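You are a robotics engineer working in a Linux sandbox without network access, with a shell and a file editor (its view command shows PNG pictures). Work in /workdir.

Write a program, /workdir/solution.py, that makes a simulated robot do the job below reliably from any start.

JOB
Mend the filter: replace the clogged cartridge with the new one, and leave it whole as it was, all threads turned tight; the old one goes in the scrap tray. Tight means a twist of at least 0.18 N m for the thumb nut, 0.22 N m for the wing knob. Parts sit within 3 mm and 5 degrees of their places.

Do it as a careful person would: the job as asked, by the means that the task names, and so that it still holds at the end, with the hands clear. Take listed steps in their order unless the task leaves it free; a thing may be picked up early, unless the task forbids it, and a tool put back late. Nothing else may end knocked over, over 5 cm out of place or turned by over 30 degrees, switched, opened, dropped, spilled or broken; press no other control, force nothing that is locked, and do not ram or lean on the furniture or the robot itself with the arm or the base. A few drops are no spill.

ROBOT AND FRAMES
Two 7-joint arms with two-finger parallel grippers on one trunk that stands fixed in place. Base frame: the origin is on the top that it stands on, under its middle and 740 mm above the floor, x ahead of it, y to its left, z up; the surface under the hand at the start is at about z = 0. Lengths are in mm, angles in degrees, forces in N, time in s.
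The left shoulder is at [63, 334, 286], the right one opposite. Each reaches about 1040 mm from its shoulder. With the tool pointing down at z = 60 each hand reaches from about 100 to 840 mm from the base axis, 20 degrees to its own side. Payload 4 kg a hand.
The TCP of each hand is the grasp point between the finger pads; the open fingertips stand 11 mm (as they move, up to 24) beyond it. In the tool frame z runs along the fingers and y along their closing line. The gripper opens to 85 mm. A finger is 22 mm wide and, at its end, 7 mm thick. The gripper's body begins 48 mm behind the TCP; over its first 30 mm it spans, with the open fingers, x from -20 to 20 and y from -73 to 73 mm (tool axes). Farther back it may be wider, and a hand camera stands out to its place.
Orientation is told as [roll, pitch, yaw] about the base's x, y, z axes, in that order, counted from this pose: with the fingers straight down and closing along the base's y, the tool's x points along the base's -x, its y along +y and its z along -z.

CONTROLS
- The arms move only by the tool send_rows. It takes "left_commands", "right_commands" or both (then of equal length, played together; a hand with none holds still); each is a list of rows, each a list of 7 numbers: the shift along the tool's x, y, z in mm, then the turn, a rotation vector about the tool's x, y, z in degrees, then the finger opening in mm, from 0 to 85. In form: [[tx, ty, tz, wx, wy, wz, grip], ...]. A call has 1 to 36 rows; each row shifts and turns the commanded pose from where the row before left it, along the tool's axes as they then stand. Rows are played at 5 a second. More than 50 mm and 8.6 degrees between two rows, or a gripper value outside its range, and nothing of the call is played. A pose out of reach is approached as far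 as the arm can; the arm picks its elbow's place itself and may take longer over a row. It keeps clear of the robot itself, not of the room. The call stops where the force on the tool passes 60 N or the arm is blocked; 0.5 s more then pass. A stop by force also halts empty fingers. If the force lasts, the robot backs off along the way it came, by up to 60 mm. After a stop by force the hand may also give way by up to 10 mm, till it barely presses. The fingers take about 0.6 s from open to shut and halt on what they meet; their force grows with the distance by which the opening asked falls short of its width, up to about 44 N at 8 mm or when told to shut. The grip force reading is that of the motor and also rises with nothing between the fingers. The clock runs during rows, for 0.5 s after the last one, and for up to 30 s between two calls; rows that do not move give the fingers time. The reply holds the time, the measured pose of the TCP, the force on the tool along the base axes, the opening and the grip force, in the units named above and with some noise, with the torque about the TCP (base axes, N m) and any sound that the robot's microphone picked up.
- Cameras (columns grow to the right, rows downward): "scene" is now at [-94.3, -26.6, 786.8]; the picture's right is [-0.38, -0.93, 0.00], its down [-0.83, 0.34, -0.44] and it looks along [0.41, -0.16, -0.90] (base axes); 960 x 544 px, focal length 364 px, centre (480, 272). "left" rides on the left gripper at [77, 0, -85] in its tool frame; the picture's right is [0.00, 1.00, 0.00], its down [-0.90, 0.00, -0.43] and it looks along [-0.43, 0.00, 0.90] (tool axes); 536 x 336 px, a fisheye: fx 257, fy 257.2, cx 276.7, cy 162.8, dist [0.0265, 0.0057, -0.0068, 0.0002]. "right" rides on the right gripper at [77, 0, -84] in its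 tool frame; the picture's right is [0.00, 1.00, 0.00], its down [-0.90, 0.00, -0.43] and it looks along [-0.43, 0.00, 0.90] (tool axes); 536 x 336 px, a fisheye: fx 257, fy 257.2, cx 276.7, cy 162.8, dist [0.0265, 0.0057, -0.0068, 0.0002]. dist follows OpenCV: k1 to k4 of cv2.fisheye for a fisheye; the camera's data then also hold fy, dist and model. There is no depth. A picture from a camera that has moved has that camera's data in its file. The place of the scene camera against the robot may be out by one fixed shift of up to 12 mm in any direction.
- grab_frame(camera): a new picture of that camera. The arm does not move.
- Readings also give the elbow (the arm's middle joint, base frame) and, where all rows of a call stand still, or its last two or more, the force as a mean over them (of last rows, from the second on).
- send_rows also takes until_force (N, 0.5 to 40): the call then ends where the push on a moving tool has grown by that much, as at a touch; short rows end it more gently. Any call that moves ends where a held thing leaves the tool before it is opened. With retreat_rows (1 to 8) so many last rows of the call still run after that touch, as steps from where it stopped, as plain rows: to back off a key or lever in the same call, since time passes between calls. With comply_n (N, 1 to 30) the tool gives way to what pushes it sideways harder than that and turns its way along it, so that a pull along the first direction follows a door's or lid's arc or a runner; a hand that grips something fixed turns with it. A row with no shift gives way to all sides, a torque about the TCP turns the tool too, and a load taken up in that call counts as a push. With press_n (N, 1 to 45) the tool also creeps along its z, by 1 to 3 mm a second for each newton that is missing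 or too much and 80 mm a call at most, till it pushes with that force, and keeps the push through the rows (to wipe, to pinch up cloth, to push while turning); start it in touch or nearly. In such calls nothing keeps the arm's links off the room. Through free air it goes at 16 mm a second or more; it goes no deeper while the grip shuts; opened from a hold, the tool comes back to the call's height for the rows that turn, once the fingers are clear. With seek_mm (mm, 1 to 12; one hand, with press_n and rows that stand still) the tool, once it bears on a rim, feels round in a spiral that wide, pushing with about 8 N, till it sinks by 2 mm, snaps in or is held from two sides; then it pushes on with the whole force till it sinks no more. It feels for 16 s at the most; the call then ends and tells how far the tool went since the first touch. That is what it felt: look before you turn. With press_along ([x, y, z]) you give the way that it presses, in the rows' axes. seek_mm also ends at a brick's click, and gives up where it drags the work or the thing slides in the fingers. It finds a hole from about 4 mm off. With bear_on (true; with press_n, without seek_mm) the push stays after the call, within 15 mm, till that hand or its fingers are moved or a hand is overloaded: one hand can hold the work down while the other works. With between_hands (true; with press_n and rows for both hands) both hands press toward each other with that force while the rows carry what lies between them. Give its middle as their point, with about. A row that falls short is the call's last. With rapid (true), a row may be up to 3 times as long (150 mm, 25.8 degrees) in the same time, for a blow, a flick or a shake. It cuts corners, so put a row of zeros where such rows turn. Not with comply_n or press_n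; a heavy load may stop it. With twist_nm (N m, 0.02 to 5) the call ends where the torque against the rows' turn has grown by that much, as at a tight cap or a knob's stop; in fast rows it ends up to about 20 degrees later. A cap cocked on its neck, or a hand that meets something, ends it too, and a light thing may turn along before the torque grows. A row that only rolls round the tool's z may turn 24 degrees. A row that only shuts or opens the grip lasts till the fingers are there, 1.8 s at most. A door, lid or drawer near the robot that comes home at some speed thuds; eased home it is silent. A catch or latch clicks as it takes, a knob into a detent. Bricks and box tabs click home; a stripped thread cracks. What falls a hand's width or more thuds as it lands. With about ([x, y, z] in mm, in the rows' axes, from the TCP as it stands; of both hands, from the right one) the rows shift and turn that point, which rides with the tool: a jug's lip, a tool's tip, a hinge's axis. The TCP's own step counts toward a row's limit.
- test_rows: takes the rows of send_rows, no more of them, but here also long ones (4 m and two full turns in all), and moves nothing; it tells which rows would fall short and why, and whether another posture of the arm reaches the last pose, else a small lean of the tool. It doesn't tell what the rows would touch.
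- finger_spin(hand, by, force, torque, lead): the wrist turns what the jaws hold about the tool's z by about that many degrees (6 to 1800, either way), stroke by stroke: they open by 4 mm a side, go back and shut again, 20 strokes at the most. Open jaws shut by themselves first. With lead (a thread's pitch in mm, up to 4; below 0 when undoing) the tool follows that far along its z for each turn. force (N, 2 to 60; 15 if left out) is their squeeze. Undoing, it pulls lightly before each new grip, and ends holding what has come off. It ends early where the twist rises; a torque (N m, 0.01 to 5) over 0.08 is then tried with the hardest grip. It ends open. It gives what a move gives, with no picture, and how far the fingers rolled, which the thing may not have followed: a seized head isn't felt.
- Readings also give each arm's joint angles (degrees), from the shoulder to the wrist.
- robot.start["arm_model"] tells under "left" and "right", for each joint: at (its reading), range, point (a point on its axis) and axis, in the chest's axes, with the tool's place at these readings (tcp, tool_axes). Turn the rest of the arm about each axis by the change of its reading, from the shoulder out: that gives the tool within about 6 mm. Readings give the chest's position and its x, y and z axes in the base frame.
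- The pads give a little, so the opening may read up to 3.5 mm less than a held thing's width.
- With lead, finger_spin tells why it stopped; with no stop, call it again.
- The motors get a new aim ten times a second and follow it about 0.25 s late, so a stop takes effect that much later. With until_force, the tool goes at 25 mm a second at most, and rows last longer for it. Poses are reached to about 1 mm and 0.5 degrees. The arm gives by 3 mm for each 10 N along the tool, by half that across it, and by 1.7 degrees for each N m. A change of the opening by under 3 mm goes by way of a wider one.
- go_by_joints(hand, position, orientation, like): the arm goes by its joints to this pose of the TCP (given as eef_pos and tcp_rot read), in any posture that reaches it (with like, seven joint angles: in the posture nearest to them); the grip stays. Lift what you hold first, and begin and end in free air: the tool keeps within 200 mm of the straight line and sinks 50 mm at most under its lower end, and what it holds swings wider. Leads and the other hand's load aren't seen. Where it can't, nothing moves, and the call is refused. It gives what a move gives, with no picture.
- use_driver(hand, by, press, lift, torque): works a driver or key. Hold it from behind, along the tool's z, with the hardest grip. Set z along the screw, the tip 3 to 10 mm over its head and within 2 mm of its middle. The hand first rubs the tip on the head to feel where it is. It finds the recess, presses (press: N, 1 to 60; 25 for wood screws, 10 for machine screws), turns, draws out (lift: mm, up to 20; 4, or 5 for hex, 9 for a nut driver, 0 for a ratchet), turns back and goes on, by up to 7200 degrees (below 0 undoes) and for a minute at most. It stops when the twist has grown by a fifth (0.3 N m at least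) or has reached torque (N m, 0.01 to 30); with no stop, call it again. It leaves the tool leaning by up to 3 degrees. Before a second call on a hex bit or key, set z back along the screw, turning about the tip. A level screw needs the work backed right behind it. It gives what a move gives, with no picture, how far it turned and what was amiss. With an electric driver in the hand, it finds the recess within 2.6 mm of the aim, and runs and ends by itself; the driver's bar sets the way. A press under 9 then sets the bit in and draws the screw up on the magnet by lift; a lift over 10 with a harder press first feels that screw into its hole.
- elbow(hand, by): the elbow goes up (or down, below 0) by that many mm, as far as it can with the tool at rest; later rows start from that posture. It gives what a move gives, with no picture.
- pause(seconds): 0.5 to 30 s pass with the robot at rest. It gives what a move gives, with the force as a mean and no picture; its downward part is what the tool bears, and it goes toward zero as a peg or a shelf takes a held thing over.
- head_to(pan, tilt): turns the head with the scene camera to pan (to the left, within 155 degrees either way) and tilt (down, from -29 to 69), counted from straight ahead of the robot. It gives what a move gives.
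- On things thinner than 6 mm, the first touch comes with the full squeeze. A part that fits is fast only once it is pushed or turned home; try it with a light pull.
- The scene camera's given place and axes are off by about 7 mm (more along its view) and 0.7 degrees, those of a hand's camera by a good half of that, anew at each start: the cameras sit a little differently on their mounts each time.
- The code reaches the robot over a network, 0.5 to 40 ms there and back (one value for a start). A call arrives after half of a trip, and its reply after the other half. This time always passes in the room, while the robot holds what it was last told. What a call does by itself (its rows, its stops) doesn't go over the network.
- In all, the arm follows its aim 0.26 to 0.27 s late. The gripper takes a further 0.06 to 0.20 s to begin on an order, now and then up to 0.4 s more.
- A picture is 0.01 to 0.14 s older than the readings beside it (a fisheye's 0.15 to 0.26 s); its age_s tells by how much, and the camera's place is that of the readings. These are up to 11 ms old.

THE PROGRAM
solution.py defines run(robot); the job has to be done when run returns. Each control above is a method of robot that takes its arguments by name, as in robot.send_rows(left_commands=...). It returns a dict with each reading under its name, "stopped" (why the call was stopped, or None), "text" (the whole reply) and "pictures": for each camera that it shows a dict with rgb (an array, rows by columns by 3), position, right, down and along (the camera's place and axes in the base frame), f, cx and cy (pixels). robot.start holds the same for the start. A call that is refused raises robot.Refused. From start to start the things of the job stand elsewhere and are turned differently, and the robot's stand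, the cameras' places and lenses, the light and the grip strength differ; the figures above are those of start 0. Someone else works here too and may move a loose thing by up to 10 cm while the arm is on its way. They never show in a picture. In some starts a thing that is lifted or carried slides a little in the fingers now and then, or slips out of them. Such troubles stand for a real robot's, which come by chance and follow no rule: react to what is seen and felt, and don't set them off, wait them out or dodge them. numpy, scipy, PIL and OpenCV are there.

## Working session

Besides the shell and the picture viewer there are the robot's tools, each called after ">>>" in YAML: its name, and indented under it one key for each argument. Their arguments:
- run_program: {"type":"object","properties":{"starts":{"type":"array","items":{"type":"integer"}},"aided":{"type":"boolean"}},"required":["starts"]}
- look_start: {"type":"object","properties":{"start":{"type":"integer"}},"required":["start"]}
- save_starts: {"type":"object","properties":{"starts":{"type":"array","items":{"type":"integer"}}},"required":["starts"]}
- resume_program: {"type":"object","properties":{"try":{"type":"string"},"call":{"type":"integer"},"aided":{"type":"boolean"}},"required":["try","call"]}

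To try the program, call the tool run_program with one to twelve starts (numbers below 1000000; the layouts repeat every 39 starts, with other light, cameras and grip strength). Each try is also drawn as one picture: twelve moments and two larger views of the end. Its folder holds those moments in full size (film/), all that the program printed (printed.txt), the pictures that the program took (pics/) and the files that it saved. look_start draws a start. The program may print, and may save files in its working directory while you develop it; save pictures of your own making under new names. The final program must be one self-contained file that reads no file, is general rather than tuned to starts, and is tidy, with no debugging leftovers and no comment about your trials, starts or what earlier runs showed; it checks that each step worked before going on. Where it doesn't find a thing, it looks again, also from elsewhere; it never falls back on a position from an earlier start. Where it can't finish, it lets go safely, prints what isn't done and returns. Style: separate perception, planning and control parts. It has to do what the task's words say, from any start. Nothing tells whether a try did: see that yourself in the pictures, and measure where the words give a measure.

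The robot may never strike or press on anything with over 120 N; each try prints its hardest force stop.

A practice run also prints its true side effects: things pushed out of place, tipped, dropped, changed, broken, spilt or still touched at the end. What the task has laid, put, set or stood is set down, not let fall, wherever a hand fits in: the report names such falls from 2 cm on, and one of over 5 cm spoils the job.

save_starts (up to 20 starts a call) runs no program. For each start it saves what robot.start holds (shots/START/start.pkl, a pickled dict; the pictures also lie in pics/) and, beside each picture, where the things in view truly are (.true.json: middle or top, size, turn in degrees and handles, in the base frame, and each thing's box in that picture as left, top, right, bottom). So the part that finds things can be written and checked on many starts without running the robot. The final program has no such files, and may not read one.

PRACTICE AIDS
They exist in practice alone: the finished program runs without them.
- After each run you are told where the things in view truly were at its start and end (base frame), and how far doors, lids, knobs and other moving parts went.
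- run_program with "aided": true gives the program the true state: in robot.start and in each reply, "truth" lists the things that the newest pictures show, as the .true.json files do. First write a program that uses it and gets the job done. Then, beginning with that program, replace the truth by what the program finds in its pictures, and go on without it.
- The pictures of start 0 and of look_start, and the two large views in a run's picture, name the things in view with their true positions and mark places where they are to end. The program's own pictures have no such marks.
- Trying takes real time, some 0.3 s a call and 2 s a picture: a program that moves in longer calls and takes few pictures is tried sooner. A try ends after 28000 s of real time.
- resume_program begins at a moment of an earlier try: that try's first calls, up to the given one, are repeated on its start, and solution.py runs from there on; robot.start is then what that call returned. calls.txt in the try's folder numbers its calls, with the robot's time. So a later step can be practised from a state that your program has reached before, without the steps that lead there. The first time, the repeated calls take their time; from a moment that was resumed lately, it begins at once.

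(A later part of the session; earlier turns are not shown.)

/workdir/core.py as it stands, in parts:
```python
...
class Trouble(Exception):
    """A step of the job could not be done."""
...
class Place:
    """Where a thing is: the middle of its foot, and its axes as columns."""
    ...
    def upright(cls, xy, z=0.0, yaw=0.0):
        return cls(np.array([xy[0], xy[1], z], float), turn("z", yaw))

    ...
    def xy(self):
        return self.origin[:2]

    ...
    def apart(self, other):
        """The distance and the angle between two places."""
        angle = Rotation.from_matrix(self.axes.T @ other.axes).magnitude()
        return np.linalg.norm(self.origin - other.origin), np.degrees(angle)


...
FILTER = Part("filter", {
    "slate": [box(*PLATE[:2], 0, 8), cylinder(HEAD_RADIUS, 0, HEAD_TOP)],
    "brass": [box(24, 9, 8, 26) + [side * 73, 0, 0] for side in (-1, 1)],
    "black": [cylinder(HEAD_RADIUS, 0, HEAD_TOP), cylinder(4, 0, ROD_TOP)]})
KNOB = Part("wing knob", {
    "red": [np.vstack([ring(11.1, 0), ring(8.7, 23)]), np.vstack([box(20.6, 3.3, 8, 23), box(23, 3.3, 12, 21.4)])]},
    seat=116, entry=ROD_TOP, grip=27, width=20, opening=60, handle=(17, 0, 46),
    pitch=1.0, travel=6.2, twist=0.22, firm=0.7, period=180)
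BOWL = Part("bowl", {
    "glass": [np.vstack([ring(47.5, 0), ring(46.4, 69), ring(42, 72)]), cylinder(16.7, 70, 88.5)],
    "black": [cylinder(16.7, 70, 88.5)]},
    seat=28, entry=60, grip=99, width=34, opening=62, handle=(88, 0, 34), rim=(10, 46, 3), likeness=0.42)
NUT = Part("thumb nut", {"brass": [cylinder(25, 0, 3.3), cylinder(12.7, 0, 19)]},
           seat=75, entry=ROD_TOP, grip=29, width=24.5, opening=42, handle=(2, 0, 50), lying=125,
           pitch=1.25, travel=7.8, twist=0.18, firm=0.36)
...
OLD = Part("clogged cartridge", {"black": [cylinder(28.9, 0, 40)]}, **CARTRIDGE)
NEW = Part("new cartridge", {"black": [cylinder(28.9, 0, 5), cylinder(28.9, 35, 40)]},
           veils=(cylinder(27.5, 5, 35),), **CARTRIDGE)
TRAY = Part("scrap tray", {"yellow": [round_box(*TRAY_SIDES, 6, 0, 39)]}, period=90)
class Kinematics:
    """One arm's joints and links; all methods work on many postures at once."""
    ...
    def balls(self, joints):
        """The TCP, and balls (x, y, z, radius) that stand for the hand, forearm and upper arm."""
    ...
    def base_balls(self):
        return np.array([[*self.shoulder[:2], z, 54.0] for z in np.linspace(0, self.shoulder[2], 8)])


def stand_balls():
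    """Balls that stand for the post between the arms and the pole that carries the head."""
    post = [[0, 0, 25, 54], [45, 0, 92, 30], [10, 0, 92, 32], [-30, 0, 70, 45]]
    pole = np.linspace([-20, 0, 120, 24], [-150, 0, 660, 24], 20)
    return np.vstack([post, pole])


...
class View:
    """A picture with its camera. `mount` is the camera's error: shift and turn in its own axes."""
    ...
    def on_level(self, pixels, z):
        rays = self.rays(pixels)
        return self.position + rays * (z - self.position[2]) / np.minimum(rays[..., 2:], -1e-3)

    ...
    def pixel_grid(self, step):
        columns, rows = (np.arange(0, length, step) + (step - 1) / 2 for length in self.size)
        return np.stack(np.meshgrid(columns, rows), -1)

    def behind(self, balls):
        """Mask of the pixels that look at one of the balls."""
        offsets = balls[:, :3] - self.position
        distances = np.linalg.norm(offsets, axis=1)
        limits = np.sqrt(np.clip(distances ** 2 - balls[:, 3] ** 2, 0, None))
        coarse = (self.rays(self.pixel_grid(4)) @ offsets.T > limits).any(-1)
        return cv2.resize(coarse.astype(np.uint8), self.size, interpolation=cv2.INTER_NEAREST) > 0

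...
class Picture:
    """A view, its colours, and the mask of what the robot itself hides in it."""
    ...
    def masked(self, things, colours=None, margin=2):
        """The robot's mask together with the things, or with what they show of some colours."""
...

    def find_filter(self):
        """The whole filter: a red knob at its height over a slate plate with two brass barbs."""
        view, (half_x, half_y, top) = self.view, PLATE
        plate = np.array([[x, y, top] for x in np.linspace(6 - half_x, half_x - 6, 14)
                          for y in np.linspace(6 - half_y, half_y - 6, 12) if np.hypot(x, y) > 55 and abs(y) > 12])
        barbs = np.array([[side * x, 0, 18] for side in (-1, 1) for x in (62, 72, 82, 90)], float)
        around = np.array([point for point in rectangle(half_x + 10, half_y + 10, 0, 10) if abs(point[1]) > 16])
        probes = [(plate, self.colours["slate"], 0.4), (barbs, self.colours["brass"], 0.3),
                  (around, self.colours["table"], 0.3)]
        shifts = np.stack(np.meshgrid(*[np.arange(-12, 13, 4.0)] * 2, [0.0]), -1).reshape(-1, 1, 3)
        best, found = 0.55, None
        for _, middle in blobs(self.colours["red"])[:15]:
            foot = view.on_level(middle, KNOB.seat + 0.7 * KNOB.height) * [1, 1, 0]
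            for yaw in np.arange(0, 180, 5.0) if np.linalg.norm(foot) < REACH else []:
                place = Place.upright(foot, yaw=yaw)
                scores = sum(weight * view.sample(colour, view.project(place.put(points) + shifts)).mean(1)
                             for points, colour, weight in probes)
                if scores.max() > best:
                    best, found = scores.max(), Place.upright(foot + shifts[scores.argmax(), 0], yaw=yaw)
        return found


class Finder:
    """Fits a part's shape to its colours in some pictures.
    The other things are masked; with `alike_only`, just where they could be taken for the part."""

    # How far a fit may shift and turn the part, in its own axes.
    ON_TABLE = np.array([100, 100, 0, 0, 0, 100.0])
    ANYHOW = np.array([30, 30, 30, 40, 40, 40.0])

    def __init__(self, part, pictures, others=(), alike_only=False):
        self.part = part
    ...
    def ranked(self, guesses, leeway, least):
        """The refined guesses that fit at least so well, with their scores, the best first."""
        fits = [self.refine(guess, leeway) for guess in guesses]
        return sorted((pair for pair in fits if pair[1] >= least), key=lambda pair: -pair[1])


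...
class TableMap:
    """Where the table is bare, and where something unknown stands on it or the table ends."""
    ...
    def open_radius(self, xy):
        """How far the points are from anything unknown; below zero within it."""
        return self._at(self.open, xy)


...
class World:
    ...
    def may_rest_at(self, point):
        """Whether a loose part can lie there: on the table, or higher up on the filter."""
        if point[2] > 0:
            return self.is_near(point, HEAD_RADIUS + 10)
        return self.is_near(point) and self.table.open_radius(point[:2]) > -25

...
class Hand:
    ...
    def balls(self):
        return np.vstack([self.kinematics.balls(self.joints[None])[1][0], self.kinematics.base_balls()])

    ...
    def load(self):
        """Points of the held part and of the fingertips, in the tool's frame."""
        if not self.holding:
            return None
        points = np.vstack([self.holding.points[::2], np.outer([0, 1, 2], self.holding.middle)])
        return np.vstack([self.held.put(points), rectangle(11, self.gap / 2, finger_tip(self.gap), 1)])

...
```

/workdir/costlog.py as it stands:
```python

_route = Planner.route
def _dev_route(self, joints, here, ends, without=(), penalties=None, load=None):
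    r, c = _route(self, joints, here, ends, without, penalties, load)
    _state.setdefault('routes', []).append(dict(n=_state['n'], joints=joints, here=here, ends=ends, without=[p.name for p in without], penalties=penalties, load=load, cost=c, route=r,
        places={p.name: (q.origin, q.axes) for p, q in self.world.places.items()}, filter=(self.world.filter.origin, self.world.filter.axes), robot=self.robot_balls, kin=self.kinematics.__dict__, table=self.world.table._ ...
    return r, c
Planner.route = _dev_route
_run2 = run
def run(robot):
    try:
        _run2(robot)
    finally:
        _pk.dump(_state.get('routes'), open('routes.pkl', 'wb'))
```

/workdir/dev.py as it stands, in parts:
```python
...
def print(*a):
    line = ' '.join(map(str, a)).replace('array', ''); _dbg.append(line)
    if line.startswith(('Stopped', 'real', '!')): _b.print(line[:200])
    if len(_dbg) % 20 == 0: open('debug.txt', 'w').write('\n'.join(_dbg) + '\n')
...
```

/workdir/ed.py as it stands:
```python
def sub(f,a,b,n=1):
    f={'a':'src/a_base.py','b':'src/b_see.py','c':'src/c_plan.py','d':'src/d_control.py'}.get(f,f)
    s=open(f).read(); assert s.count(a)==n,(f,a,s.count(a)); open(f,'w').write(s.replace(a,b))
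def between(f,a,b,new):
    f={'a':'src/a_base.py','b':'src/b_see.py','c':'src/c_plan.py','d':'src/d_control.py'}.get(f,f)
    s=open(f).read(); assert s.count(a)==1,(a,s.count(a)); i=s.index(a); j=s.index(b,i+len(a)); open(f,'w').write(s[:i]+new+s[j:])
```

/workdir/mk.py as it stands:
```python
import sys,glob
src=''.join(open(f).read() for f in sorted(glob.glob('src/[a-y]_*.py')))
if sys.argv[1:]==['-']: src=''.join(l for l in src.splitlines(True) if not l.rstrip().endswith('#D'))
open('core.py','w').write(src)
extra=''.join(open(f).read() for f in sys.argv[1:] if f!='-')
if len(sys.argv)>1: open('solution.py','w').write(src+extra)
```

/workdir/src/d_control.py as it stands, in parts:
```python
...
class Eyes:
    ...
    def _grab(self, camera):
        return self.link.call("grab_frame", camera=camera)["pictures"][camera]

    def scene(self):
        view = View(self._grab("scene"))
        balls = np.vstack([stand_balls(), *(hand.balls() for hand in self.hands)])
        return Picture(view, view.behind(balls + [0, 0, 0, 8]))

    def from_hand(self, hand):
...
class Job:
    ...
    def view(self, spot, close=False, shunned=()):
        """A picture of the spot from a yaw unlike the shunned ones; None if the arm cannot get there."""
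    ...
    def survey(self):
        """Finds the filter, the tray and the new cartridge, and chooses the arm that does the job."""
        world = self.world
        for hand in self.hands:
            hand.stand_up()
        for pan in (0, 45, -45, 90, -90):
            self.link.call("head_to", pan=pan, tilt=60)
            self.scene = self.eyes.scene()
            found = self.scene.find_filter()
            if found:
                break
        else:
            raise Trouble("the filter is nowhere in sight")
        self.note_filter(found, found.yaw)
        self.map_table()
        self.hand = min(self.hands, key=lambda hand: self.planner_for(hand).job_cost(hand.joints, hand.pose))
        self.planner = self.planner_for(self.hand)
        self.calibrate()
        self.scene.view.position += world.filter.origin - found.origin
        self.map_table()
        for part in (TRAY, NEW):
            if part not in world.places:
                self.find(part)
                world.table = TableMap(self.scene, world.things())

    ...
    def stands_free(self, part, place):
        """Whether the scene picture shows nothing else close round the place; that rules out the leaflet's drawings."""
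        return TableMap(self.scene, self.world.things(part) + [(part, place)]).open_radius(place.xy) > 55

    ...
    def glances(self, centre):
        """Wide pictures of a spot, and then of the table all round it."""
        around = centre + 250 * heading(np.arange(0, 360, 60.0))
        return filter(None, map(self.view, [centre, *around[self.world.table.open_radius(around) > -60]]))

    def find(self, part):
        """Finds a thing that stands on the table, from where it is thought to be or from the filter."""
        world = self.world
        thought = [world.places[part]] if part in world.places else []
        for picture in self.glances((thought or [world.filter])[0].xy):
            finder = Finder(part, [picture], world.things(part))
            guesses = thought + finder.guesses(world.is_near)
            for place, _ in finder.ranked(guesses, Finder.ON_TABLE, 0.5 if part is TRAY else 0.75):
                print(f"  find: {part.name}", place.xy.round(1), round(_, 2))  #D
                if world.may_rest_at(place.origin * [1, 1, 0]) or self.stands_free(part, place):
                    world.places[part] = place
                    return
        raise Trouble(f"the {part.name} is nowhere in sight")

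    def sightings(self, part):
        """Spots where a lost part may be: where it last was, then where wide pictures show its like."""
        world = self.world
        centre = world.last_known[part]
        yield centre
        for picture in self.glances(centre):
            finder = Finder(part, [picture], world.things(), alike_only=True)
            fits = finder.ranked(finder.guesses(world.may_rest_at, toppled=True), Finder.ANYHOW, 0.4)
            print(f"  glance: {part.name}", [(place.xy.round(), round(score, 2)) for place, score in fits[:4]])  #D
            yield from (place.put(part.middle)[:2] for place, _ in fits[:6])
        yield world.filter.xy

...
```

>>> run_program:
  starts: [120,141,143,153,136,138,139,140,142,144,146,147]
  aided: true

```text
start 120: the program ran to its end; ended at 742 s after 307 calls; force stops 0; side effects: none; picture: runs/054_start120/film.png
truly, at the start (base frame, mm): new cartridge middle [114.0, -84.0, 20.0], turned 131.0 degrees; filter bowl middle [165.0, 50.0, 72.0], turned -90.0 degrees; thumb nut middle [165.0, 50.0, 84.0], turned -90.0 degrees; wing knob middle [165.0, 50.0, 128.0], turned -90.0 degrees; clogged cartridge middle [165.0, 50.0, 55.0], turned -90.0 degrees; scrap tray top [220.0, -270.0, 4.0], turned -90.0 degrees; leaflet middle [517.0, -70.0, 133.0], turned -99.0 degrees; scrap tray middle [220.0, -270.0, 20.0], turned -90.0 degrees
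truly, at the end (base frame, mm): new cartridge middle [164.0, 50.0, 55.0], turned 133.0 degrees; filter bowl middle [165.0, 51.0, 72.0], turned -106.0 degrees; thumb nut middle [165.0, 50.0, 84.0], turned -72.0 degrees; wing knob middle [165.0, 50.0, 128.0], turned -107.0 degrees; clogged cartridge middle [221.0, -270.0, 24.0], turned -30.0 degrees; scrap tray top [220.0, -270.0, 4.0], turned -90.0 degrees
real time 1019 calls 307 clock 742.3 slips 1 seeks 0

start 141: the program ran to its end; ended at 745 s after 312 calls; force stops 0; side effects: none; picture: runs/054_start141/film.png
truly, at the start (base frame, mm): new cartridge middle [202.0, -71.0, 20.0], turned -48.0 degrees; filter bowl middle [215.0, 100.0, 72.0], turned -90.0 degrees; thumb nut middle [215.0, 100.0, 84.0], turned -90.0 degrees; wing knob middle [215.0, 100.0, 128.0], turned -90.0 degrees; clogged cartridge middle [215.0, 100.0, 55.0], turned -90.0 degrees; scrap tray top [270.0, -220.0, 4.0], turned -90.0 degrees; leaflet middle [597.0, 2.0, 133.0], turned -99.0 degrees; scrap tray middle [270.0, -220.0, 20.0], turned -90.0 degrees
truly, at the end (base frame, mm): new cartridge middle [214.0, 100.0, 55.0], turned -50.0 degrees; filter bowl middle [215.0, 100.0, 72.0], turned -77.0 degrees; thumb nut middle [215.0, 100.0, 84.0], turned -71.0 degrees; wing knob middle [215.0, 100.0, 128.0], turned -87.0 degrees; clogged cartridge middle [272.0, -221.0, 24.0], turned -166.0 degrees; scrap tray top [270.0, -220.0, 4.0], turned -90.0 degrees
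real time 1021 calls 312 clock 745.1 slips 0 seeks 2

start 143: the program ran to its end; ended at 747 s after 291 calls; force stops 0; side effects: none; picture: runs/054_start143/film.png
truly, at the start (base frame, mm): new cartridge middle [259.0, 99.0, 20.0], turned -23.0 degrees; filter bowl middle [115.0, 150.0, 72.0], turned -90.0 degrees; thumb nut middle [115.0, 150.0, 84.0], turned -90.0 degrees; wing knob middle [115.0, 150.0, 128.0], turned -90.0 degrees; clogged cartridge middle [115.0, 150.0, 55.0], turned -90.0 degrees; scrap tray top [170.0, -170.0, 4.0], turned -90.0 degrees; leaflet middle [470.0, 168.0, 133.0], turned -80.0 degrees
truly, at the end (base frame, mm): new cartridge middle [115.0, 149.0, 55.0], turned -160.0 degrees; filter bowl middle [115.0, 149.0, 72.0], turned 0.0 degrees; thumb nut middle [115.0, 150.0, 84.0], turned 20.0 degrees; wing knob middle [115.0, 150.0, 128.0], turned -152.0 degrees; clogged cartridge middle [168.0, -172.0, 24.0], turned -45.0 degrees; scrap tray top [170.0, -170.0, 4.0], turned -90.0 degrees
real time 995 calls 291 clock 746.7 slips 0 seeks 0

start 153: the program ran to its end; ended at 110 s after 47 calls; force stops 0; side effects: none; picture: runs/054_start153/film.png
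truly, at the start (base frame, mm): new cartridge middle [147.0, -40.0, 20.0], turned -125.0 degrees; filter bowl middle [215.0, 100.0, 72.0], turned -90.0 degrees; thumb nut middle [215.0, 100.0, 84.0], turned -90.0 degrees; wing knob middle [215.0, 100.0, 128.0], turned -90.0 degrees; clogged cartridge middle [215.0, 100.0, 55.0], turned -90.0 degrees; scrap tray top [270.0, -220.0, 4.0], turned -90.0 degrees; leaflet middle [544.0, 22.0, 133.0], turned -100.0 degrees; scrap tray middle [270.0, -220.0, 20.0], turned -90.0 degrees
truly, at the end (base frame, mm): new cartridge middle [147.0, -40.0, 20.0], turned -125.0 degrees; filter bowl middle [215.0, 100.0, 72.0], turned -90.0 degrees; thumb nut middle [215.0, 100.0, 84.0], turned -90.0 degrees; wing knob middle [215.0, 100.0, 128.0], turned -90.0 degrees; clogged cartridge middle [215.0, 100.0, 55.0], turned -90.0 degrees; scrap tray top [270.0, -220.0, 4.0], turned -90.0 degrees
Stopped: the new cartridge is nowhere in sight. Not done: find the filter; take off the wing knob; take off the bowl; take off the thumb nut; put the clogged cartridge in the scrap tray; fit the new c
real time 153 calls 47 clock 110.1 slips 0 seeks 0

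start 136: the program ran to its end; ended at 705 s after 283 calls; force stops 0; side effects: none; picture: runs/054_start136/film.png
truly, at the start (base frame, mm): new cartridge middle [210.0, -118.0, 20.0], turned 80.0 degrees; filter bowl middle [265.0, 50.0, 72.0], turned -90.0 degrees; thumb nut middle [265.0, 50.0, 84.0], turned -90.0 degrees; wing knob middle [265.0, 50.0, 128.0], turned -90.0 degrees; clogged cartridge middle [265.0, 50.0, 55.0], turned -90.0 degrees; scrap tray top [320.0, -270.0, 4.0], turned -90.0 degrees; leaflet middle [625.0, -83.0, 133.0], turned -88.0 degrees; scrap tray middle [320.0, -270.0, 20.0], turned -90.0 degrees
truly, at the end (base frame, mm): new cartridge middle [264.0, 50.0, 55.0], turned 83.0 degrees; filter bowl middle [265.0, 51.0, 72.0], turned -75.0 degrees; thumb nut middle [265.0, 50.0, 84.0], turned -113.0 degrees; wing knob middle [265.0, 50.0, 128.0], turned -101.0 degrees; clogged cartridge middle [320.0, -269.0, 24.0], turned 105.0 degrees; scrap tray top [320.0, -270.0, 4.0], turned -90.0 degrees
real time 993 calls 283 clock 705.1 slips 0 seeks 0

start 138: the program ran to its end; ended at 734 s after 298 calls; force stops 0; side effects: none; picture: runs/054_start138/film.png
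truly, at the start (base frame, mm): new cartridge middle [634.0, 53.0, 20.0], turned -37.0 degrees; filter bowl middle [600.0, -85.0, 72.0], turned 0.0 degrees; thumb nut middle [600.0, -85.0, 84.0], turned 0.0 degrees; wing knob middle [600.0, -85.0, 128.0], turned 0.0 degrees; clogged cartridge middle [600.0, -85.0, 55.0], turned 0.0 degrees; scrap tray top [863.0, -62.0, 4.0], turned 103.0 degrees
truly, at the end (base frame, mm): new cartridge middle [600.0, -84.0, 55.0], turned -13.0 degrees; filter bowl middle [600.0, -86.0, 72.0], turned -1.0 degrees; thumb nut middle [600.0, -85.0, 84.0], turned -58.0 degrees; wing knob middle [600.0, -85.0, 128.0], turned -12.0 degrees; clogged cartridge middle [861.0, -61.0, 24.0], turned 38.0 degrees; scrap tray top [863.0, -62.0, 4.0], turned 103.0 degrees
real time 1026 calls 298 clock 734.2 slips 0 seeks 0

start 139: the program ran to its end; ended at 790 s after 321 calls; force stops 0; side effects: none; picture: runs/054_start139/film.png
truly, at the start (base frame, mm): new cartridge middle [223.0, -70.0, 20.0], turned 77.0 degrees; filter bowl middle [215.0, 50.0, 72.0], turned -90.0 degrees; thumb nut middle [215.0, 50.0, 84.0], turned -90.0 degrees; wing knob middle [215.0, 50.0, 128.0], turned -90.0 degrees; clogged cartridge middle [215.0, 50.0, 55.0], turned -90.0 degrees; scrap tray top [270.0, -270.0, 4.0], turned -90.0 degrees; leaflet middle [534.0, 113.0, 133.0], turned -95.0 degrees; scrap tray middle [270.0, -270.0, 20.0], turned -90.0 degrees
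truly, at the end (base frame, mm): new cartridge middle [215.0, 50.0, 55.0], turned 75.0 degrees; filter bowl middle [215.0, 50.0, 72.0], turned -82.0 degrees; thumb nut middle [215.0, 50.0, 84.0], turned -142.0 degrees; wing knob middle [215.0, 50.0, 128.0], turned -164.0 degrees; clogged cartridge middle [270.0, -269.0, 24.0], turned 105.0 degrees; scrap tray top [270.0, -270.0, 4.0], turned -90.0 degrees
real time 1145 calls 321 clock 790.1 slips 1 seeks 0

start 140: the program ran to its end; ended at 735 s after 296 calls; force stops 0; side effects: none; picture: runs/054_start140/film.png
truly, at the start (base frame, mm): new cartridge middle [192.0, -214.0, 20.0], turned 49.0 degrees; filter bowl middle [215.0, -50.0, 72.0], turned -90.0 degrees; thumb nut middle [215.0, -50.0, 84.0], turned -90.0 degrees; wing knob middle [215.0, -50.0, 128.0], turned -90.0 degrees; clogged cartridge middle [215.0, -50.0, 55.0], turned -90.0 degrees; scrap tray top [270.0, -370.0, 4.0], turned -90.0 degrees; leaflet middle [554.0, 83.0, 133.0], turned -83.0 degrees; scrap tray middle [270.0, -370.0, 20.0], turned -90.0 degrees
truly, at the end (base frame, mm): new cartridge middle [215.0, -50.0, 55.0], turned 35.0 degrees; filter bowl middle [216.0, -49.0, 72.0], turned -90.0 degrees; thumb nut middle [215.0, -50.0, 84.0], turned -70.0 degrees; wing knob middle [215.0, -50.0, 128.0], turned -83.0 degrees; clogged cartridge middle [272.0, -369.0, 24.0], turned -45.0 degrees; scrap tray top [270.0, -370.0, 4.0], turned -90.0 degrees
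real time 974 calls 296 clock 734.6 slips 0 seeks 0

start 142: the program ran to its end; ended at 718 s after 294 calls; force stops 0; side effects: none; picture: runs/054_start142/film.png
truly, at the start (base frame, mm): new cartridge middle [727.0, -98.0, 20.0], turned 33.0 degrees; filter bowl middle [600.0, -85.0, 72.0], turned 0.0 degrees; thumb nut middle [600.0, -85.0, 84.0], turned 0.0 degrees; wing knob middle [600.0, -85.0, 128.0], turned 0.0 degrees; clogged cartridge middle [600.0, -85.0, 55.0], turned 0.0 degrees; scrap tray top [866.0, -68.0, 4.0], turned 171.0 degrees
truly, at the end (base frame, mm): new cartridge middle [600.0, -86.0, 55.0], turned 36.0 degrees; filter bowl middle [601.0, -85.0, 72.0], turned 0.0 degrees; thumb nut middle [600.0, -85.0, 84.0], turned 20.0 degrees; wing knob middle [600.0, -85.0, 128.0], turned -34.0 degrees; clogged cartridge middle [863.0, -67.0, 24.0], turned 16.0 degrees; scrap tray top [866.0, -68.0, 4.0], turned 171.0 degrees
real time 952 calls 294 clock 718.2 slips 0 seeks 0

start 144: the program ran to its end; ended at 719 s after 282 calls; force stops 0; side effects: none; picture: runs/054_start144/film.png
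truly, at the start (base frame, mm): new cartridge middle [261.0, -125.0, 20.0], turned -166.0 degrees; filter bowl middle [215.0, 50.0, 72.0], turned -90.0 degrees; thumb nut middle [215.0, 50.0, 84.0], turned -90.0 degrees; wing knob middle [215.0, 50.0, 128.0], turned -90.0 degrees; clogged cartridge middle [215.0, 50.0, 55.0], turned -90.0 degrees; scrap tray top [270.0, -270.0, 4.0], turned -90.0 degrees; scrap tray middle [270.0, -270.0, 20.0], turned -90.0 degrees; leaflet middle [639.0, 58.0, 133.0], turned -91.0 degrees
truly, at the end (base frame, mm): new cartridge middle [215.0, 51.0, 55.0], turned -175.0 degrees; filter bowl middle [216.0, 51.0, 72.0], turned -90.0 degrees; thumb nut middle [215.0, 50.0, 84.0], turned -130.0 degrees; wing knob middle [215.0, 50.0, 128.0], turned -111.0 degrees; clogged cartridge middle [274.0, -268.0, 24.0], turned 38.0 degrees; scrap tray top [270.0, -270.0, 4.0], turned -90.0 degrees
real time 999 calls 282 clock 718.8 slips 0 seeks 1

start 146: the program ran to its end; ended at 801 s after 313 calls; force stops 0; side effects: none; picture: runs/054_start146/film.png
truly, at the start (base frame, mm): new cartridge middle [705.0, -204.0, 20.0], turned -93.0 degrees; filter bowl middle [600.0, -85.0, 72.0], turned 0.0 degrees; thumb nut middle [600.0, -85.0, 84.0], turned 0.0 degrees; wing knob middle [600.0, -85.0, 128.0], turned 0.0 degrees; clogged cartridge middle [600.0, -85.0, 55.0], turned 0.0 degrees; scrap tray top [920.0, -30.0, 4.0], turned 0.0 degrees; leaflet middle [481.0, 234.0, 133.0], turned -16.0 degrees
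truly, at the end (base frame, mm): new cartridge middle [601.0, -85.0, 55.0], turned -42.0 degrees; filter bowl middle [600.0, -84.0, 72.0], turned -6.0 degrees; thumb nut middle [600.0, -85.0, 84.0], turned -13.0 degrees; wing knob middle [600.0, -85.0, 128.0], turned -30.0 degrees; clogged cartridge middle [922.0, -30.0, 24.0], turned 30.0 degrees; scrap tray top [920.0, -30.0, 4.0], turned 0.0 degrees
real time 1074 calls 313 clock 800.7 slips 2 seeks 0

start 147: the program ran to its end; ended at 736 s after 296 calls; force stops 0; side effects: none; picture: runs/054_start147/film.png
truly, at the start (base frame, mm): new cartridge middle [376.0, 131.0, 20.0], turned 22.0 degrees; filter bowl middle [265.0, 50.0, 72.0], turned -90.0 degrees; thumb nut middle [265.0, 50.0, 84.0], turned -90.0 degrees; wing knob middle [265.0, 50.0, 128.0], turned -90.0 degrees; clogged cartridge middle [265.0, 50.0, 55.0], turned -90.0 degrees; scrap tray top [279.0, -173.0, 4.0], turned 166.0 degrees; leaflet middle [663.0, -43.0, 133.0], turned -79.0 degrees; scrap tray middle [279.0, -173.0, 20.0], turned 166.0 degrees
truly, at the end (base frame, mm): new cartridge middle [265.0, 50.0, 55.0], turned 164.0 degrees; filter bowl middle [265.0, 50.0, 72.0], turned -106.0 degrees; thumb nut middle [265.0, 50.0, 84.0], turned -98.0 degrees; wing knob middle [265.0, 50.0, 128.0], turned -156.0 degrees; clogged cartridge middle [277.0, -172.0, 24.0], turned -59.0 degrees; scrap tray top [279.0, -173.0, 4.0], turned 166.0 degrees
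real time 990 calls 296 clock 736.0 slips 0 seeks 0
```

```bash
cd /workdir && cat runs/054_start153/debug.txt | cut -c1-220; ls runs/054_start153/pics | head -40; cat mont.py; cat lg.py; for s in 120 141 143 136 138 139 140 142 144 146 147; do grep -E "route to .* cost [0-9]{4}|new posture|no safe|fell short" runs/054_start$s/debug.txt | cut -c1-100 | sed "s/^/$s /"; done
```

```text
find the filter (0 s)
  scene: scrap tray [ 291. -231.] 0.88
  scene: new cartridge [172. -51.] 0.83
  route to [ 244.   84.  195. -120.    0.] cost 16 
  route to [214.  94. 190. -60.  35.] cost 62 
  filter [214.8  99.3] knob 90.3 mount [ 2.2 -4.1 -3.1  0.3  0.4  0.2] 0.93
  scene: scrap tray [ 262. -216.] 0.88
  scene: new cartridge [143. -36.] 0.83
  route to [341.  99. 293.   0.  20.] cost 192 
  find: new cartridge [148.3 -40.3] 0.89
  route to [ 329.  -37.  251. -135.   35.] cost 31 
  find: new cartridge [146.4 -40.7] 0.96
  route to [ 290.  130.  251. -105.   35.] cost 6 
  route to [140. 130. 251. -75.  35.] cost 23 
  find: new cartridge [147.7 -40.9] 0.75
  route to [151. 149. 251.  15.  35.] cost 72 
  find: new cartridge [148.1 -40. ] 0.9
  route to [257. -21. 251.  30.  35.] cost 77 
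  find: new cartridge [148.  -40.4] 0.91
  route to [ 290. -303.  251. -105.   35.] cost 71 
  find: new cartridge [146.9 -41.7] 0.9
Stopped: the new cartridge is nowhere in sight. Not done: find the filter; take off the wing knob; take off the bowl; take off the thumb nut; put the clogged cartridge in the scrap tray; fit the new cartridge; turn the t
real time 153 calls 47 clock 110.1 slips 0 seeks 0
000_left.json
000_left.png
000_right.json
000_right.png
000_scene.json
000_scene.png
006_scene.json
006_scene.png
010_right.json
010_right.png
015_right.json
015_right.png
018_right.json
018_right.png
022_right.json
022_right.png
027_right.json
027_right.png
033_right.json
033_right.png
037_right.json
037_right.png
041_right.json
041_right.png
045_right.json
045_right.png
050_right.json
050_right.png
054_right.json
054_right.png
058_right.json
058_right.png
import sys
from PIL import Image
def mont(files,out,cols=2,scale=1.5):
    ims=[Image.open(f).convert('RGB') for f in files]
    w,h=int(536*scale),int(336*scale)
    W=Image.new('RGB',(w*cols,h*((len(ims)+cols-1)//cols)))
    for i,m in enumerate(ims): W.paste(m.resize((w,h),Image.LANCZOS),((i%cols)*w,(i//cols)*h))
    W.save(out)
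if __name__=='__main__':
    mont(sys.argv[3:],'pics/m.png',int(sys.argv[1]),float(sys.argv[2]))
# montage of logged pictures: lg.py cols run:first:last[:where] ...
from t6 import *
def annotate(im,text):
    im=np.ascontiguousarray(im); cv2.putText(im,text,(4,14),0,.5,(255,0,0),1); return im
if __name__=='__main__':
    ims=[]
    for a in sys.argv[2:]:
        r,a,b,*w=a.split(':'); L=load('runs/'+r)
        ims+=[annotate(cv2.resize((255*(np.asarray(e['pic']['rgb'])/255)**.75).astype(np.uint8),(536,336)),f"{r} {e['n']} {e['where']} {e['part']}") for e in L if int(a)<=e['n']<=int(b) and (not w or w[0] in e['where'])]
    save(ims,cols=int(sys.argv[1]))
```

View /workdir/runs/054_start153/film.png

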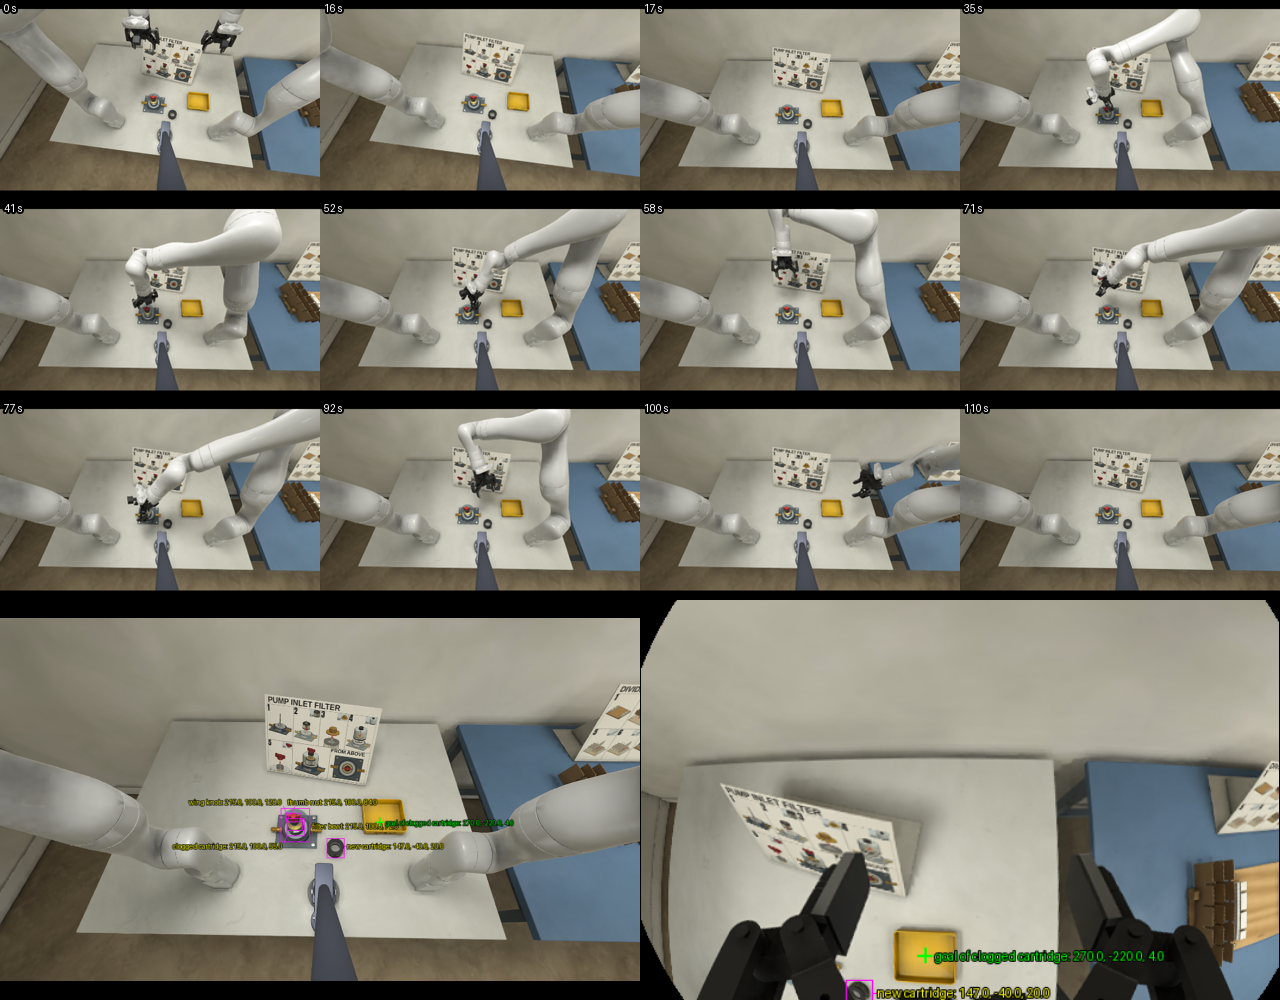

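```bash
cd /workdir && python3 mk.py && cat t6.py | head -60; cat t_util.py | head -40; ls t*.py | xargs grep -ln TableMap
```

```text
from t_util import *
import glob,sys
def load(run):
    return pickle.load(open(f'{run}/log.pkl','rb'))
def tool_place(e):
    r=e['reading']; h=e['camera']
    return Place(np.array(r[h+'_eef_pos']), turn('xyz',r[h+'_tcp_rot'])@tool_axes(0,0))
def picture(e,mount=None):
    r=e['reading']; h=e['camera']; v=View(e['pic'],e['mount'] if mount is None else mount)
    hid=v.behind(stand_balls())|v.covered(finger_solids(r[h+'_finger_gap']),tool_place(e),2)|v.beyond_lens()
    return Picture(v,hid)
if __name__=='__main__':
  for run in sorted(glob.glob('runs/026_*')):
    L=[e for e in load(run) if e['camera']!='scene']
    Ps=[picture(e) for e in L]; T=L[-1]['truth']
    c=np.array(T['wing knob']['centre'][:2]); yaw=T['wing knob']['yaw']
    pl,ky,m,q=calibrate(Ps,Place.upright(c+3,0,yaw))
    out=[]
    for P in Ps:
        o=Outline(P,KNOB.solids,'red',P.hidden,lambda v:Place.upright(v,116,v[2])); v=fit([o],[*pl.xy,ky],100,(3,2))
        above=P.hidden|P.view.covered([*FILTER_SOLIDS[1:],cylinder(46,0,110)],pl,4)
        o2=Outline(P,[box(*PLATE[:2],0,PLATE[2])],'slate',above,lambda v:Place.upright(v,0,v[2])); w=fit([o2],[*pl.xy,pl.yaw],100,(3,2))
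        R=turn('z',tool_place(L[Ps.index(P)]).tool_pose[3])[:2,:2]
        out.append(np.r_[(v[:2]-c)@R,(w[:2]-c)@R].round(1))
    print(run[5:],(pl.xy-c).round(2),m.round(1),*out)
    if run.endswith('t2'):
        save([draw(P,[([box(*PLATE[:2],0,PLATE[2])],pl),(KNOB.solids,Place.upright(pl.xy,116,ky))],[*c,70],half=125,k=2) for P in Ps],cols=3)
import json,pickle,numpy as np
from core import *
def start(s): return pickle.load(open(f'shots/{s}/start.pkl','rb'))
def truths(s):
    th={}
    for c in ('scene','left','right'):
        for t in json.load(open(f'shots/{s}/pics/000_{c}.true.json'))['things']:
            if 'centre' in t: th.setdefault(t['name'],t)
    return th
def robot_balls(d):
    B=[stand_balls()]
    for h in ('left','right'):
        K=Kinematics(d,h); B+= [K.balls(np.array([d[h+'_joint angles']]))[1][0],K.base_balls()]
    return np.vstack(B)
def tool_of(pic):
    ax=np.array([pic['right'],pic['down'],pic['along']],float)
    loc=np.array([[0,1,0],[-.9025,0,-.4306],[-.4306,0,.9025]])
    R=ax.T@loc; p=np.array(pic['position'])-R@[76.4,0.4,-84.7]
    return Place(p,R)
def handpic(f,gap=85,mount=np.zeros(6)):
    d=pickle.load(open(f,'rb')); pic=d['pic']; r=d['r']
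    gap=r.get('left_finger_gap',gap)
    v=View(pic,mount); T=tool_of(pic)
    hid=v.covered(finger_solids(gap),T,2)
    return Picture(v,hid),T
def draw(P,items,centre=None,half=70,k=3,gamma=.7):
    v=P.view; im=(255*(v.rgb/255)**gamma).astype(np.uint8)
    im[P.hidden]=im[P.hidden]*.7+np.array([0,0,70])
    im=cv2.resize(im,None,fx=k,fy=k,interpolation=cv2.INTER_CUBIC)
    for solids,place in items:
        pts,_=v.contour(solids,place)
        for u in (v.project(place.put(pts))+.5)*k-.5: cv2.circle(im,tuple(int(round(x)) for x in u),1,(0,255,0),-1) if k>2 else cv2.circle(im,tuple(int(round(x)) for x in u),0,(0,255,0),-1)
    if centre is not None:
        u=(v.project(centre)*k).astype(int); h=half*k
        im=cv2.copyMakeBorder(im,h,h,h,h,cv2.BORDER_CONSTANT); u=np.clip(u,0,[v.size[0]*k,v.size[1]*k]); im=im[u[1]:u[1]+2*h,u[0]:u[0]+2*h]
    return im
from cam import save
np.set_printoptions(precision=2,suppress=True,linewidth=200)
t2.py
t20.py
t28.py
t36.py
t4.py
```

```bash
cd /workdir && cat > t38.py <<'EOF'
from t6 import *
import core
def scene_of(run):
    L = load(run); e = [e for e in L if e['camera'] == 'scene'][-1]
    return e, L
def arm_balls(run, e):
    import os
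    R = pickle.load(open(f'{run}/routes.pkl', 'rb'))
    out = [stand_balls()]
    for r in (R[0], R[4]):
        K = Kinematics.__new__(Kinematics); K.__dict__.update(r['kin'])
        side = 'left' if K.shoulder[1] > 0 else 'right'
        out += [K.balls(np.array([e['reading'][side + '_joint angles']]))[1][0], K.base_balls()]
    return np.vstack(out)
if __name__ == '__main__':
    run = 'runs/054_start153'
    e, L = scene_of(run); B = arm_balls(run, e)
    v = View(e['pic']); P = Picture(v, v.behind(B + [0, 0, 0, 8]))
    f = P.find_filter(); print(f.origin)
    true = Place.upright((214.8, 99.3), 0, f.yaw)
    ims = []
    for shift in (0, 1):
        if shift: v.position += true.origin - f.origin
        F = true if shift else f
        things = [(FILTER, F)] + [(p, Place.upright(F.xy, p.seat)) for p in (OLD, NUT, BOWL, KNOB)]
        things += [(TRAY, Place.upright((262, -216) if shift else (291, -231), 0, 90)), (NEW, Place.upright((143, -36) if shift else (172, -51)))]
        M = TableMap(P, things)
        print('open', M.open_radius(things[-1][1].xy))
        im = v.rgb.astype(np.uint8).copy(); known = ndimage.binary_dilation(P.hidden, iterations=6) | P.masked(things, margin=6)
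        im[known] = im[known] * .7 + [0, 0, 70]
        g = v.on_level(v.pixel_grid(1), 0); o = M.open_radius(g[..., :2]) <= 0
        im[o] = im[o] * .7 + [70, 0, 0]
        ims.append(cv2.resize(im[200:500, 330:680], None, fx=2, fy=2, interpolation=cv2.INTER_CUBIC))
    cv2.imwrite('pics/m.png', np.hstack(ims)[..., ::-1])
EOF
python3 t38.py
```

```text
[243.59  84.36   0.  ]
open 46.09772228646443
open 47.434164902525694
```

View /workdir/pics/m.png

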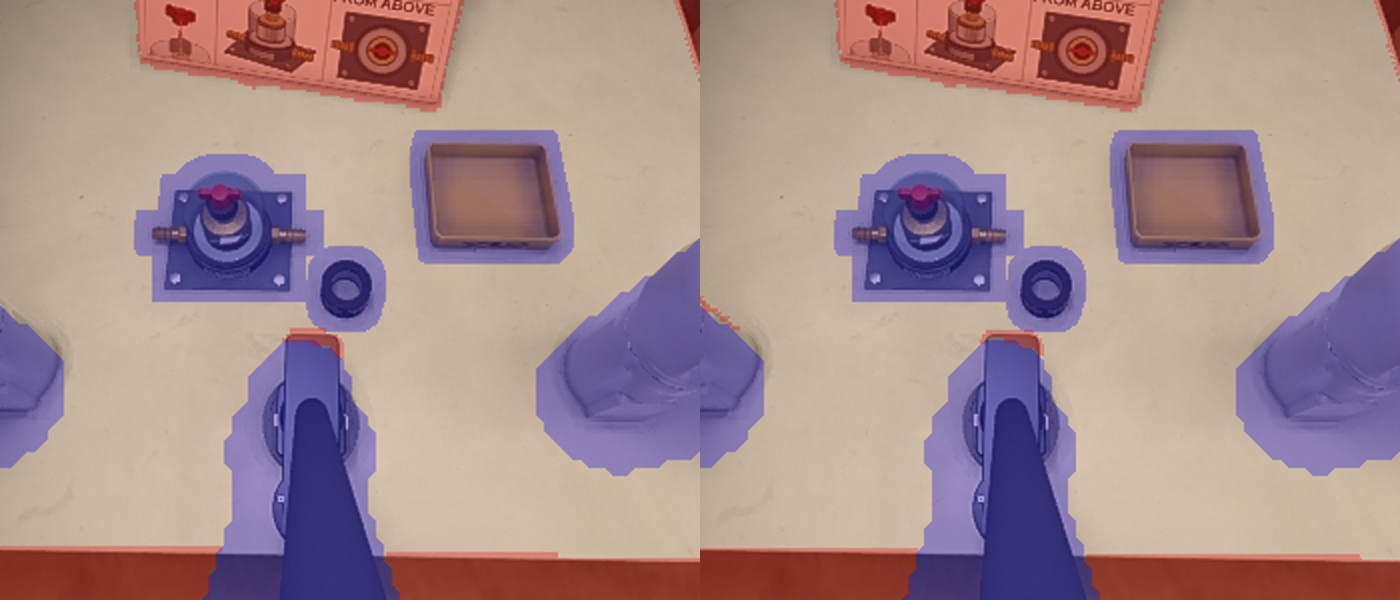

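```bash
cd /workdir && python3 - <<'EOF'
from ed import *
sub('b', '''    def find_filter(self):
''', '''    def find_filter(self):
''')
sub('b', '''class Finder:
''', '''class ScenePicture(Picture):
    """A picture of the scene camera, in which balls stand for the robot."""

    def __init__(self, view, balls):
        self.balls = balls + [0, 0, 0, 8]
        super().__init__(view, view.behind(self.balls))

    def correct(self, shift):
        """Moves the camera's place by its measured error, and masks the robot as seen from there too."""
        self.view.position += shift
        self.hidden |= self.view.behind(self.balls)


class Finder:
''')
sub('d', '''        view = View(self._grab("scene"))
        balls = np.vstack([stand_balls(), *(hand.balls() for hand in self.hands)])
        return Picture(view, view.behind(balls + [0, 0, 0, 8]))
''', '''        view = View(self._grab("scene"))
        return ScenePicture(view, np.vstack([stand_balls(), *(hand.balls() for hand in self.hands)]))
''')
sub('d', '''        self.scene.view.position += world.filter.origin - found.origin
''', '''        self.scene.correct(world.filter.origin - found.origin)
''')
between('d', '''    def find(self, part):''', '''    def sightings(self, part):''', '''    def find(self, part):
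        """Finds a thing that stands on the table, from where it is thought to be or from the filter.
        Where the table is not known to be free, two pictures from different sides have to agree."""
        world, doubtful = self.world, []
        thought = [world.places[part]] if part in world.places else []
        for picture in self.glances((thought or [world.filter])[0].xy):
            finder, eye = Finder(part, [picture], world.things(part)), picture.view.position
            guesses = thought + finder.guesses(world.is_near)
            for place, _ in finder.ranked(guesses, Finder.ON_TABLE, 0.5 if part is TRAY else 0.75):
                print(f"  find: {part.name}", place.xy.round(1), round(_, 2))  #D
                agreed = any(place.apart(other)[0] < 4 and np.linalg.norm(eye - at) > 120 for other, at in doubtful)
                if agreed or world.may_rest_at(place.origin * [1, 1, 0]) or self.stands_free(part, place):
                    world.places[part] = place
                    return
                doubtful.append((place, eye))
        raise Trouble(f"the {part.name} is nowhere in sight")

''')
EOF
cat ed.py; sed -n '/def find(self/,/def sightings/p' src/d_control.py; python3 mk.py; ls runs/*/log.pkl | wc -l; ls runs/*/routes.pkl | wc -l
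```

```text
def sub(f,a,b,n=1):
    f={'a':'src/a_base.py','b':'src/b_see.py','c':'src/c_plan.py','d':'src/d_control.py'}.get(f,f)
    s=open(f).read(); assert s.count(a)==n,(f,a,s.count(a)); open(f,'w').write(s.replace(a,b))
def between(f,a,b,new):
    f={'a':'src/a_base.py','b':'src/b_see.py','c':'src/c_plan.py','d':'src/d_control.py'}.get(f,f)
    s=open(f).read(); assert s.count(a)==1,(a,s.count(a)); i=s.index(a); j=s.index(b,i+len(a)); open(f,'w').write(s[:i]+new+s[j:])
    def find(self, part):
        """Finds a thing that stands on the table, from where it is thought to be or from the filter.
        Where the table is not known to be free, two pictures from different sides have to agree."""
        world, doubtful = self.world, []
        thought = [world.places[part]] if part in world.places else []
        for picture in self.glances((thought or [world.filter])[0].xy):
            finder, eye = Finder(part, [picture], world.things(part)), picture.view.position
            guesses = thought + finder.guesses(world.is_near)
            for place, _ in finder.ranked(guesses, Finder.ON_TABLE, 0.5 if part is TRAY else 0.75):
                print(f"  find: {part.name}", place.xy.round(1), round(_, 2))  #D
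                agreed = any(place.apart(other)[0] < 4 and np.linalg.norm(eye - at) > 120 for other, at in doubtful)
                if agreed or world.may_rest_at(place.origin * [1, 1, 0]) or self.stands_free(part, place):
                    world.places[part] = place
                    return
                doubtful.append((place, eye))
        raise Trouble(f"the {part.name} is nowhere in sight")

    def sightings(self, part):
153
16
```

```bash
cd /workdir && cat > t39.py <<'EOF'
from t38 import *
from multiprocessing import Pool
def one(run):
    e, L = scene_of(run); B = arm_balls(run, e); T = L[0]['truth'] | L[1]['truth']
    T = {**L[4]['truth'], **T}
    fx = np.array(T['wing knob']['centre'][:2]); out = []
    for err in ([0, 0], [25, 0], [-25, 0], [0, 25], [0, -25], [20, -20]):
        pic = dict(e['pic']); v0 = View(pic)
        f0 = ScenePicture(v0, B).find_filter()
        # total error on the table = err (first entry: as it was)
        if any(err): pic['position'] = np.array(pic['position']) + np.r_[fx - f0.xy + 1.4 * np.array(err), 0]
        P = ScenePicture(View(pic), B); f = P.find_filter()
        if f is None: out.append(None); continue
        F = Place.upright(fx, 0, f.yaw); P.correct(F.origin - f.origin)
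        things = [(FILTER, F)] + [(p, Place.upright(F.xy, p.seat)) for p in (OLD, NUT, BOWL, KNOB)]
        things += [(TRAY, Place.upright(T['scrap tray']['centre'], 0, T['scrap tray']['yaw'])), (NEW, Place.upright(T['new cartridge']['centre']))]
        M = TableMap(P, things)
        out.append((int(M.open_radius(things[-2][1].xy)), int(M.open_radius(things[-1][1].xy))))
    return run, np.round(f0.xy - fx), out
if __name__ == '__main__':
    for r in Pool(4).map(one, [f[:-11] for f in sorted(glob.glob('runs/*/routes.pkl'))]): print(*r)
EOF
nproc; time python3 t39.py
cat > t40.py <<'EOF'
from t6 import *
from multiprocessing import Pool
P = {p.name: p for p in (KNOB, BOWL, NUT, OLD, NEW, TRAY, FILTER)}
def one(run):
    try: L = load(run)
    except Exception: return run, 0, []
    out, n = [], 0
    for e in L:
        if e['camera'] == 'scene' or not e.get('things') or 'new cartridge' not in e['truth'] or e.get('spot') is None or 'inspect' in e['where']: continue
        things = [(P[a], Place(b, c)) for a, b, c in e['things']]
        fx = dict(things)[FILTER].xy
        pic = picture(e); n += 1
        for part, least in ((TRAY, .5), (NEW, .75)):
            if part.name not in e['truth']: continue
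            others = [(p, q) for p, q in things if p is not part]
            F = Finder(part, [pic], others)
            for place, s in F.ranked(F.guesses(lambda p: np.linalg.norm(p[:2] - fx) < 650), Finder.ON_TABLE, least - .15):
                if np.linalg.norm(place.xy - e['truth'][part.name]['centre'][:2]) > 15:
                    out.append((e['n'], part.name, place.xy.round(), round(s, 2)))
    return run, n, out
if __name__ == '__main__':
    N = 0
    for run, n, out in Pool(4).imap(one, [f[:-8] for f in sorted(glob.glob('runs/0[45]*/log.pkl'))]):
        N += n
        if out: print(run, out)
    print(N)
EOF
time python3 t40.py 2>&1 | cut -c1-300 | tail -30
```

```text
2
runs/048_start15 [-23. -10.] [(254, 148), (254, 148), (254, 148), (254, 148), (254, 148), (254, 148)]
runs/048_start3018 [ 3. -1.] [(247, 136), (247, 136), (247, 136), (247, 136), (247, 136), (247, 136)]
runs/048_start54 [3. 2.] [(251, 143), (251, 143), (251, 143), (251, 143), (251, 143), (251, 143)]
runs/048_start93 [-8. -4.] [(254, 145), (254, 145), (254, 145), (254, 145), (254, 145), (254, 145)]
runs/054_start120 [-3. -3.] [(175, 286), (175, 286), (175, 298), (175, 298), (175, 286), (175, 286)]
runs/054_start136 [-8. -1.] [(200, 275), (200, 275), (200, 275), (200, 276), (200, 275), (200, 275)]
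runs/054_start138 [2. 8.] [(217, 129), (217, 129), (217, 129), (217, 129), (217, 129), (217, 129)]
runs/054_start139 [6. 4.] [(233, 190), (233, 190), (233, 190), (233, 190), (233, 190), (233, 190)]
runs/054_start140 [ 5. -5.] [(315, 300), (315, 300), (315, 300), (315, 300), (315, 300), (315, 300)]
runs/054_start141 [12. -5.] [(202, 282), (202, 282), (202, 282), (202, 282), (202, 282), (202, 282)]
runs/054_start142 [ 8. -6.] [(291, 299), (291, 299), (291, 299), (291, 299), (291, 299), (291, 299)]
runs/054_start143 [3. 5.] [(261, 115), (261, 115), (261, 115), (261, 115), (261, 115), (261, 115)]
runs/054_start144 [-3. 16.] [(295, 275), (295, 275), (295, 275), (295, 275), (295, 275), (295, 275)]
runs/054_start146 [ -3. -22.] [(244, 210), (244, 210), (244, 210), (244, 210), (244, 210), (244, 210)]
runs/054_start147 [-15. -12.] [(293, 150), (293, 150), (293, 150), (293, 150), (293, 150), (293, 150)]
runs/054_start153 [ 29. -16.] [(143, 271), (143, 271), (143, 271), (143, 271), (143, 271), (143, 271)]
150
real	0m49.107s
user	1m31.763s
sys	0m1.897s

real	0m44.866s
user	1m21.891s
sys	0m1.679s
```

```bash
cd /workdir && sed -i "s/if 'scene' in S: self.scene = .*/if 'scene' in S: self.scene = Picture(View(S['scene']), S['shidden'])/" dev.py && python3 mk.py dev.py costlog.py
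```

```text
(no output)
```

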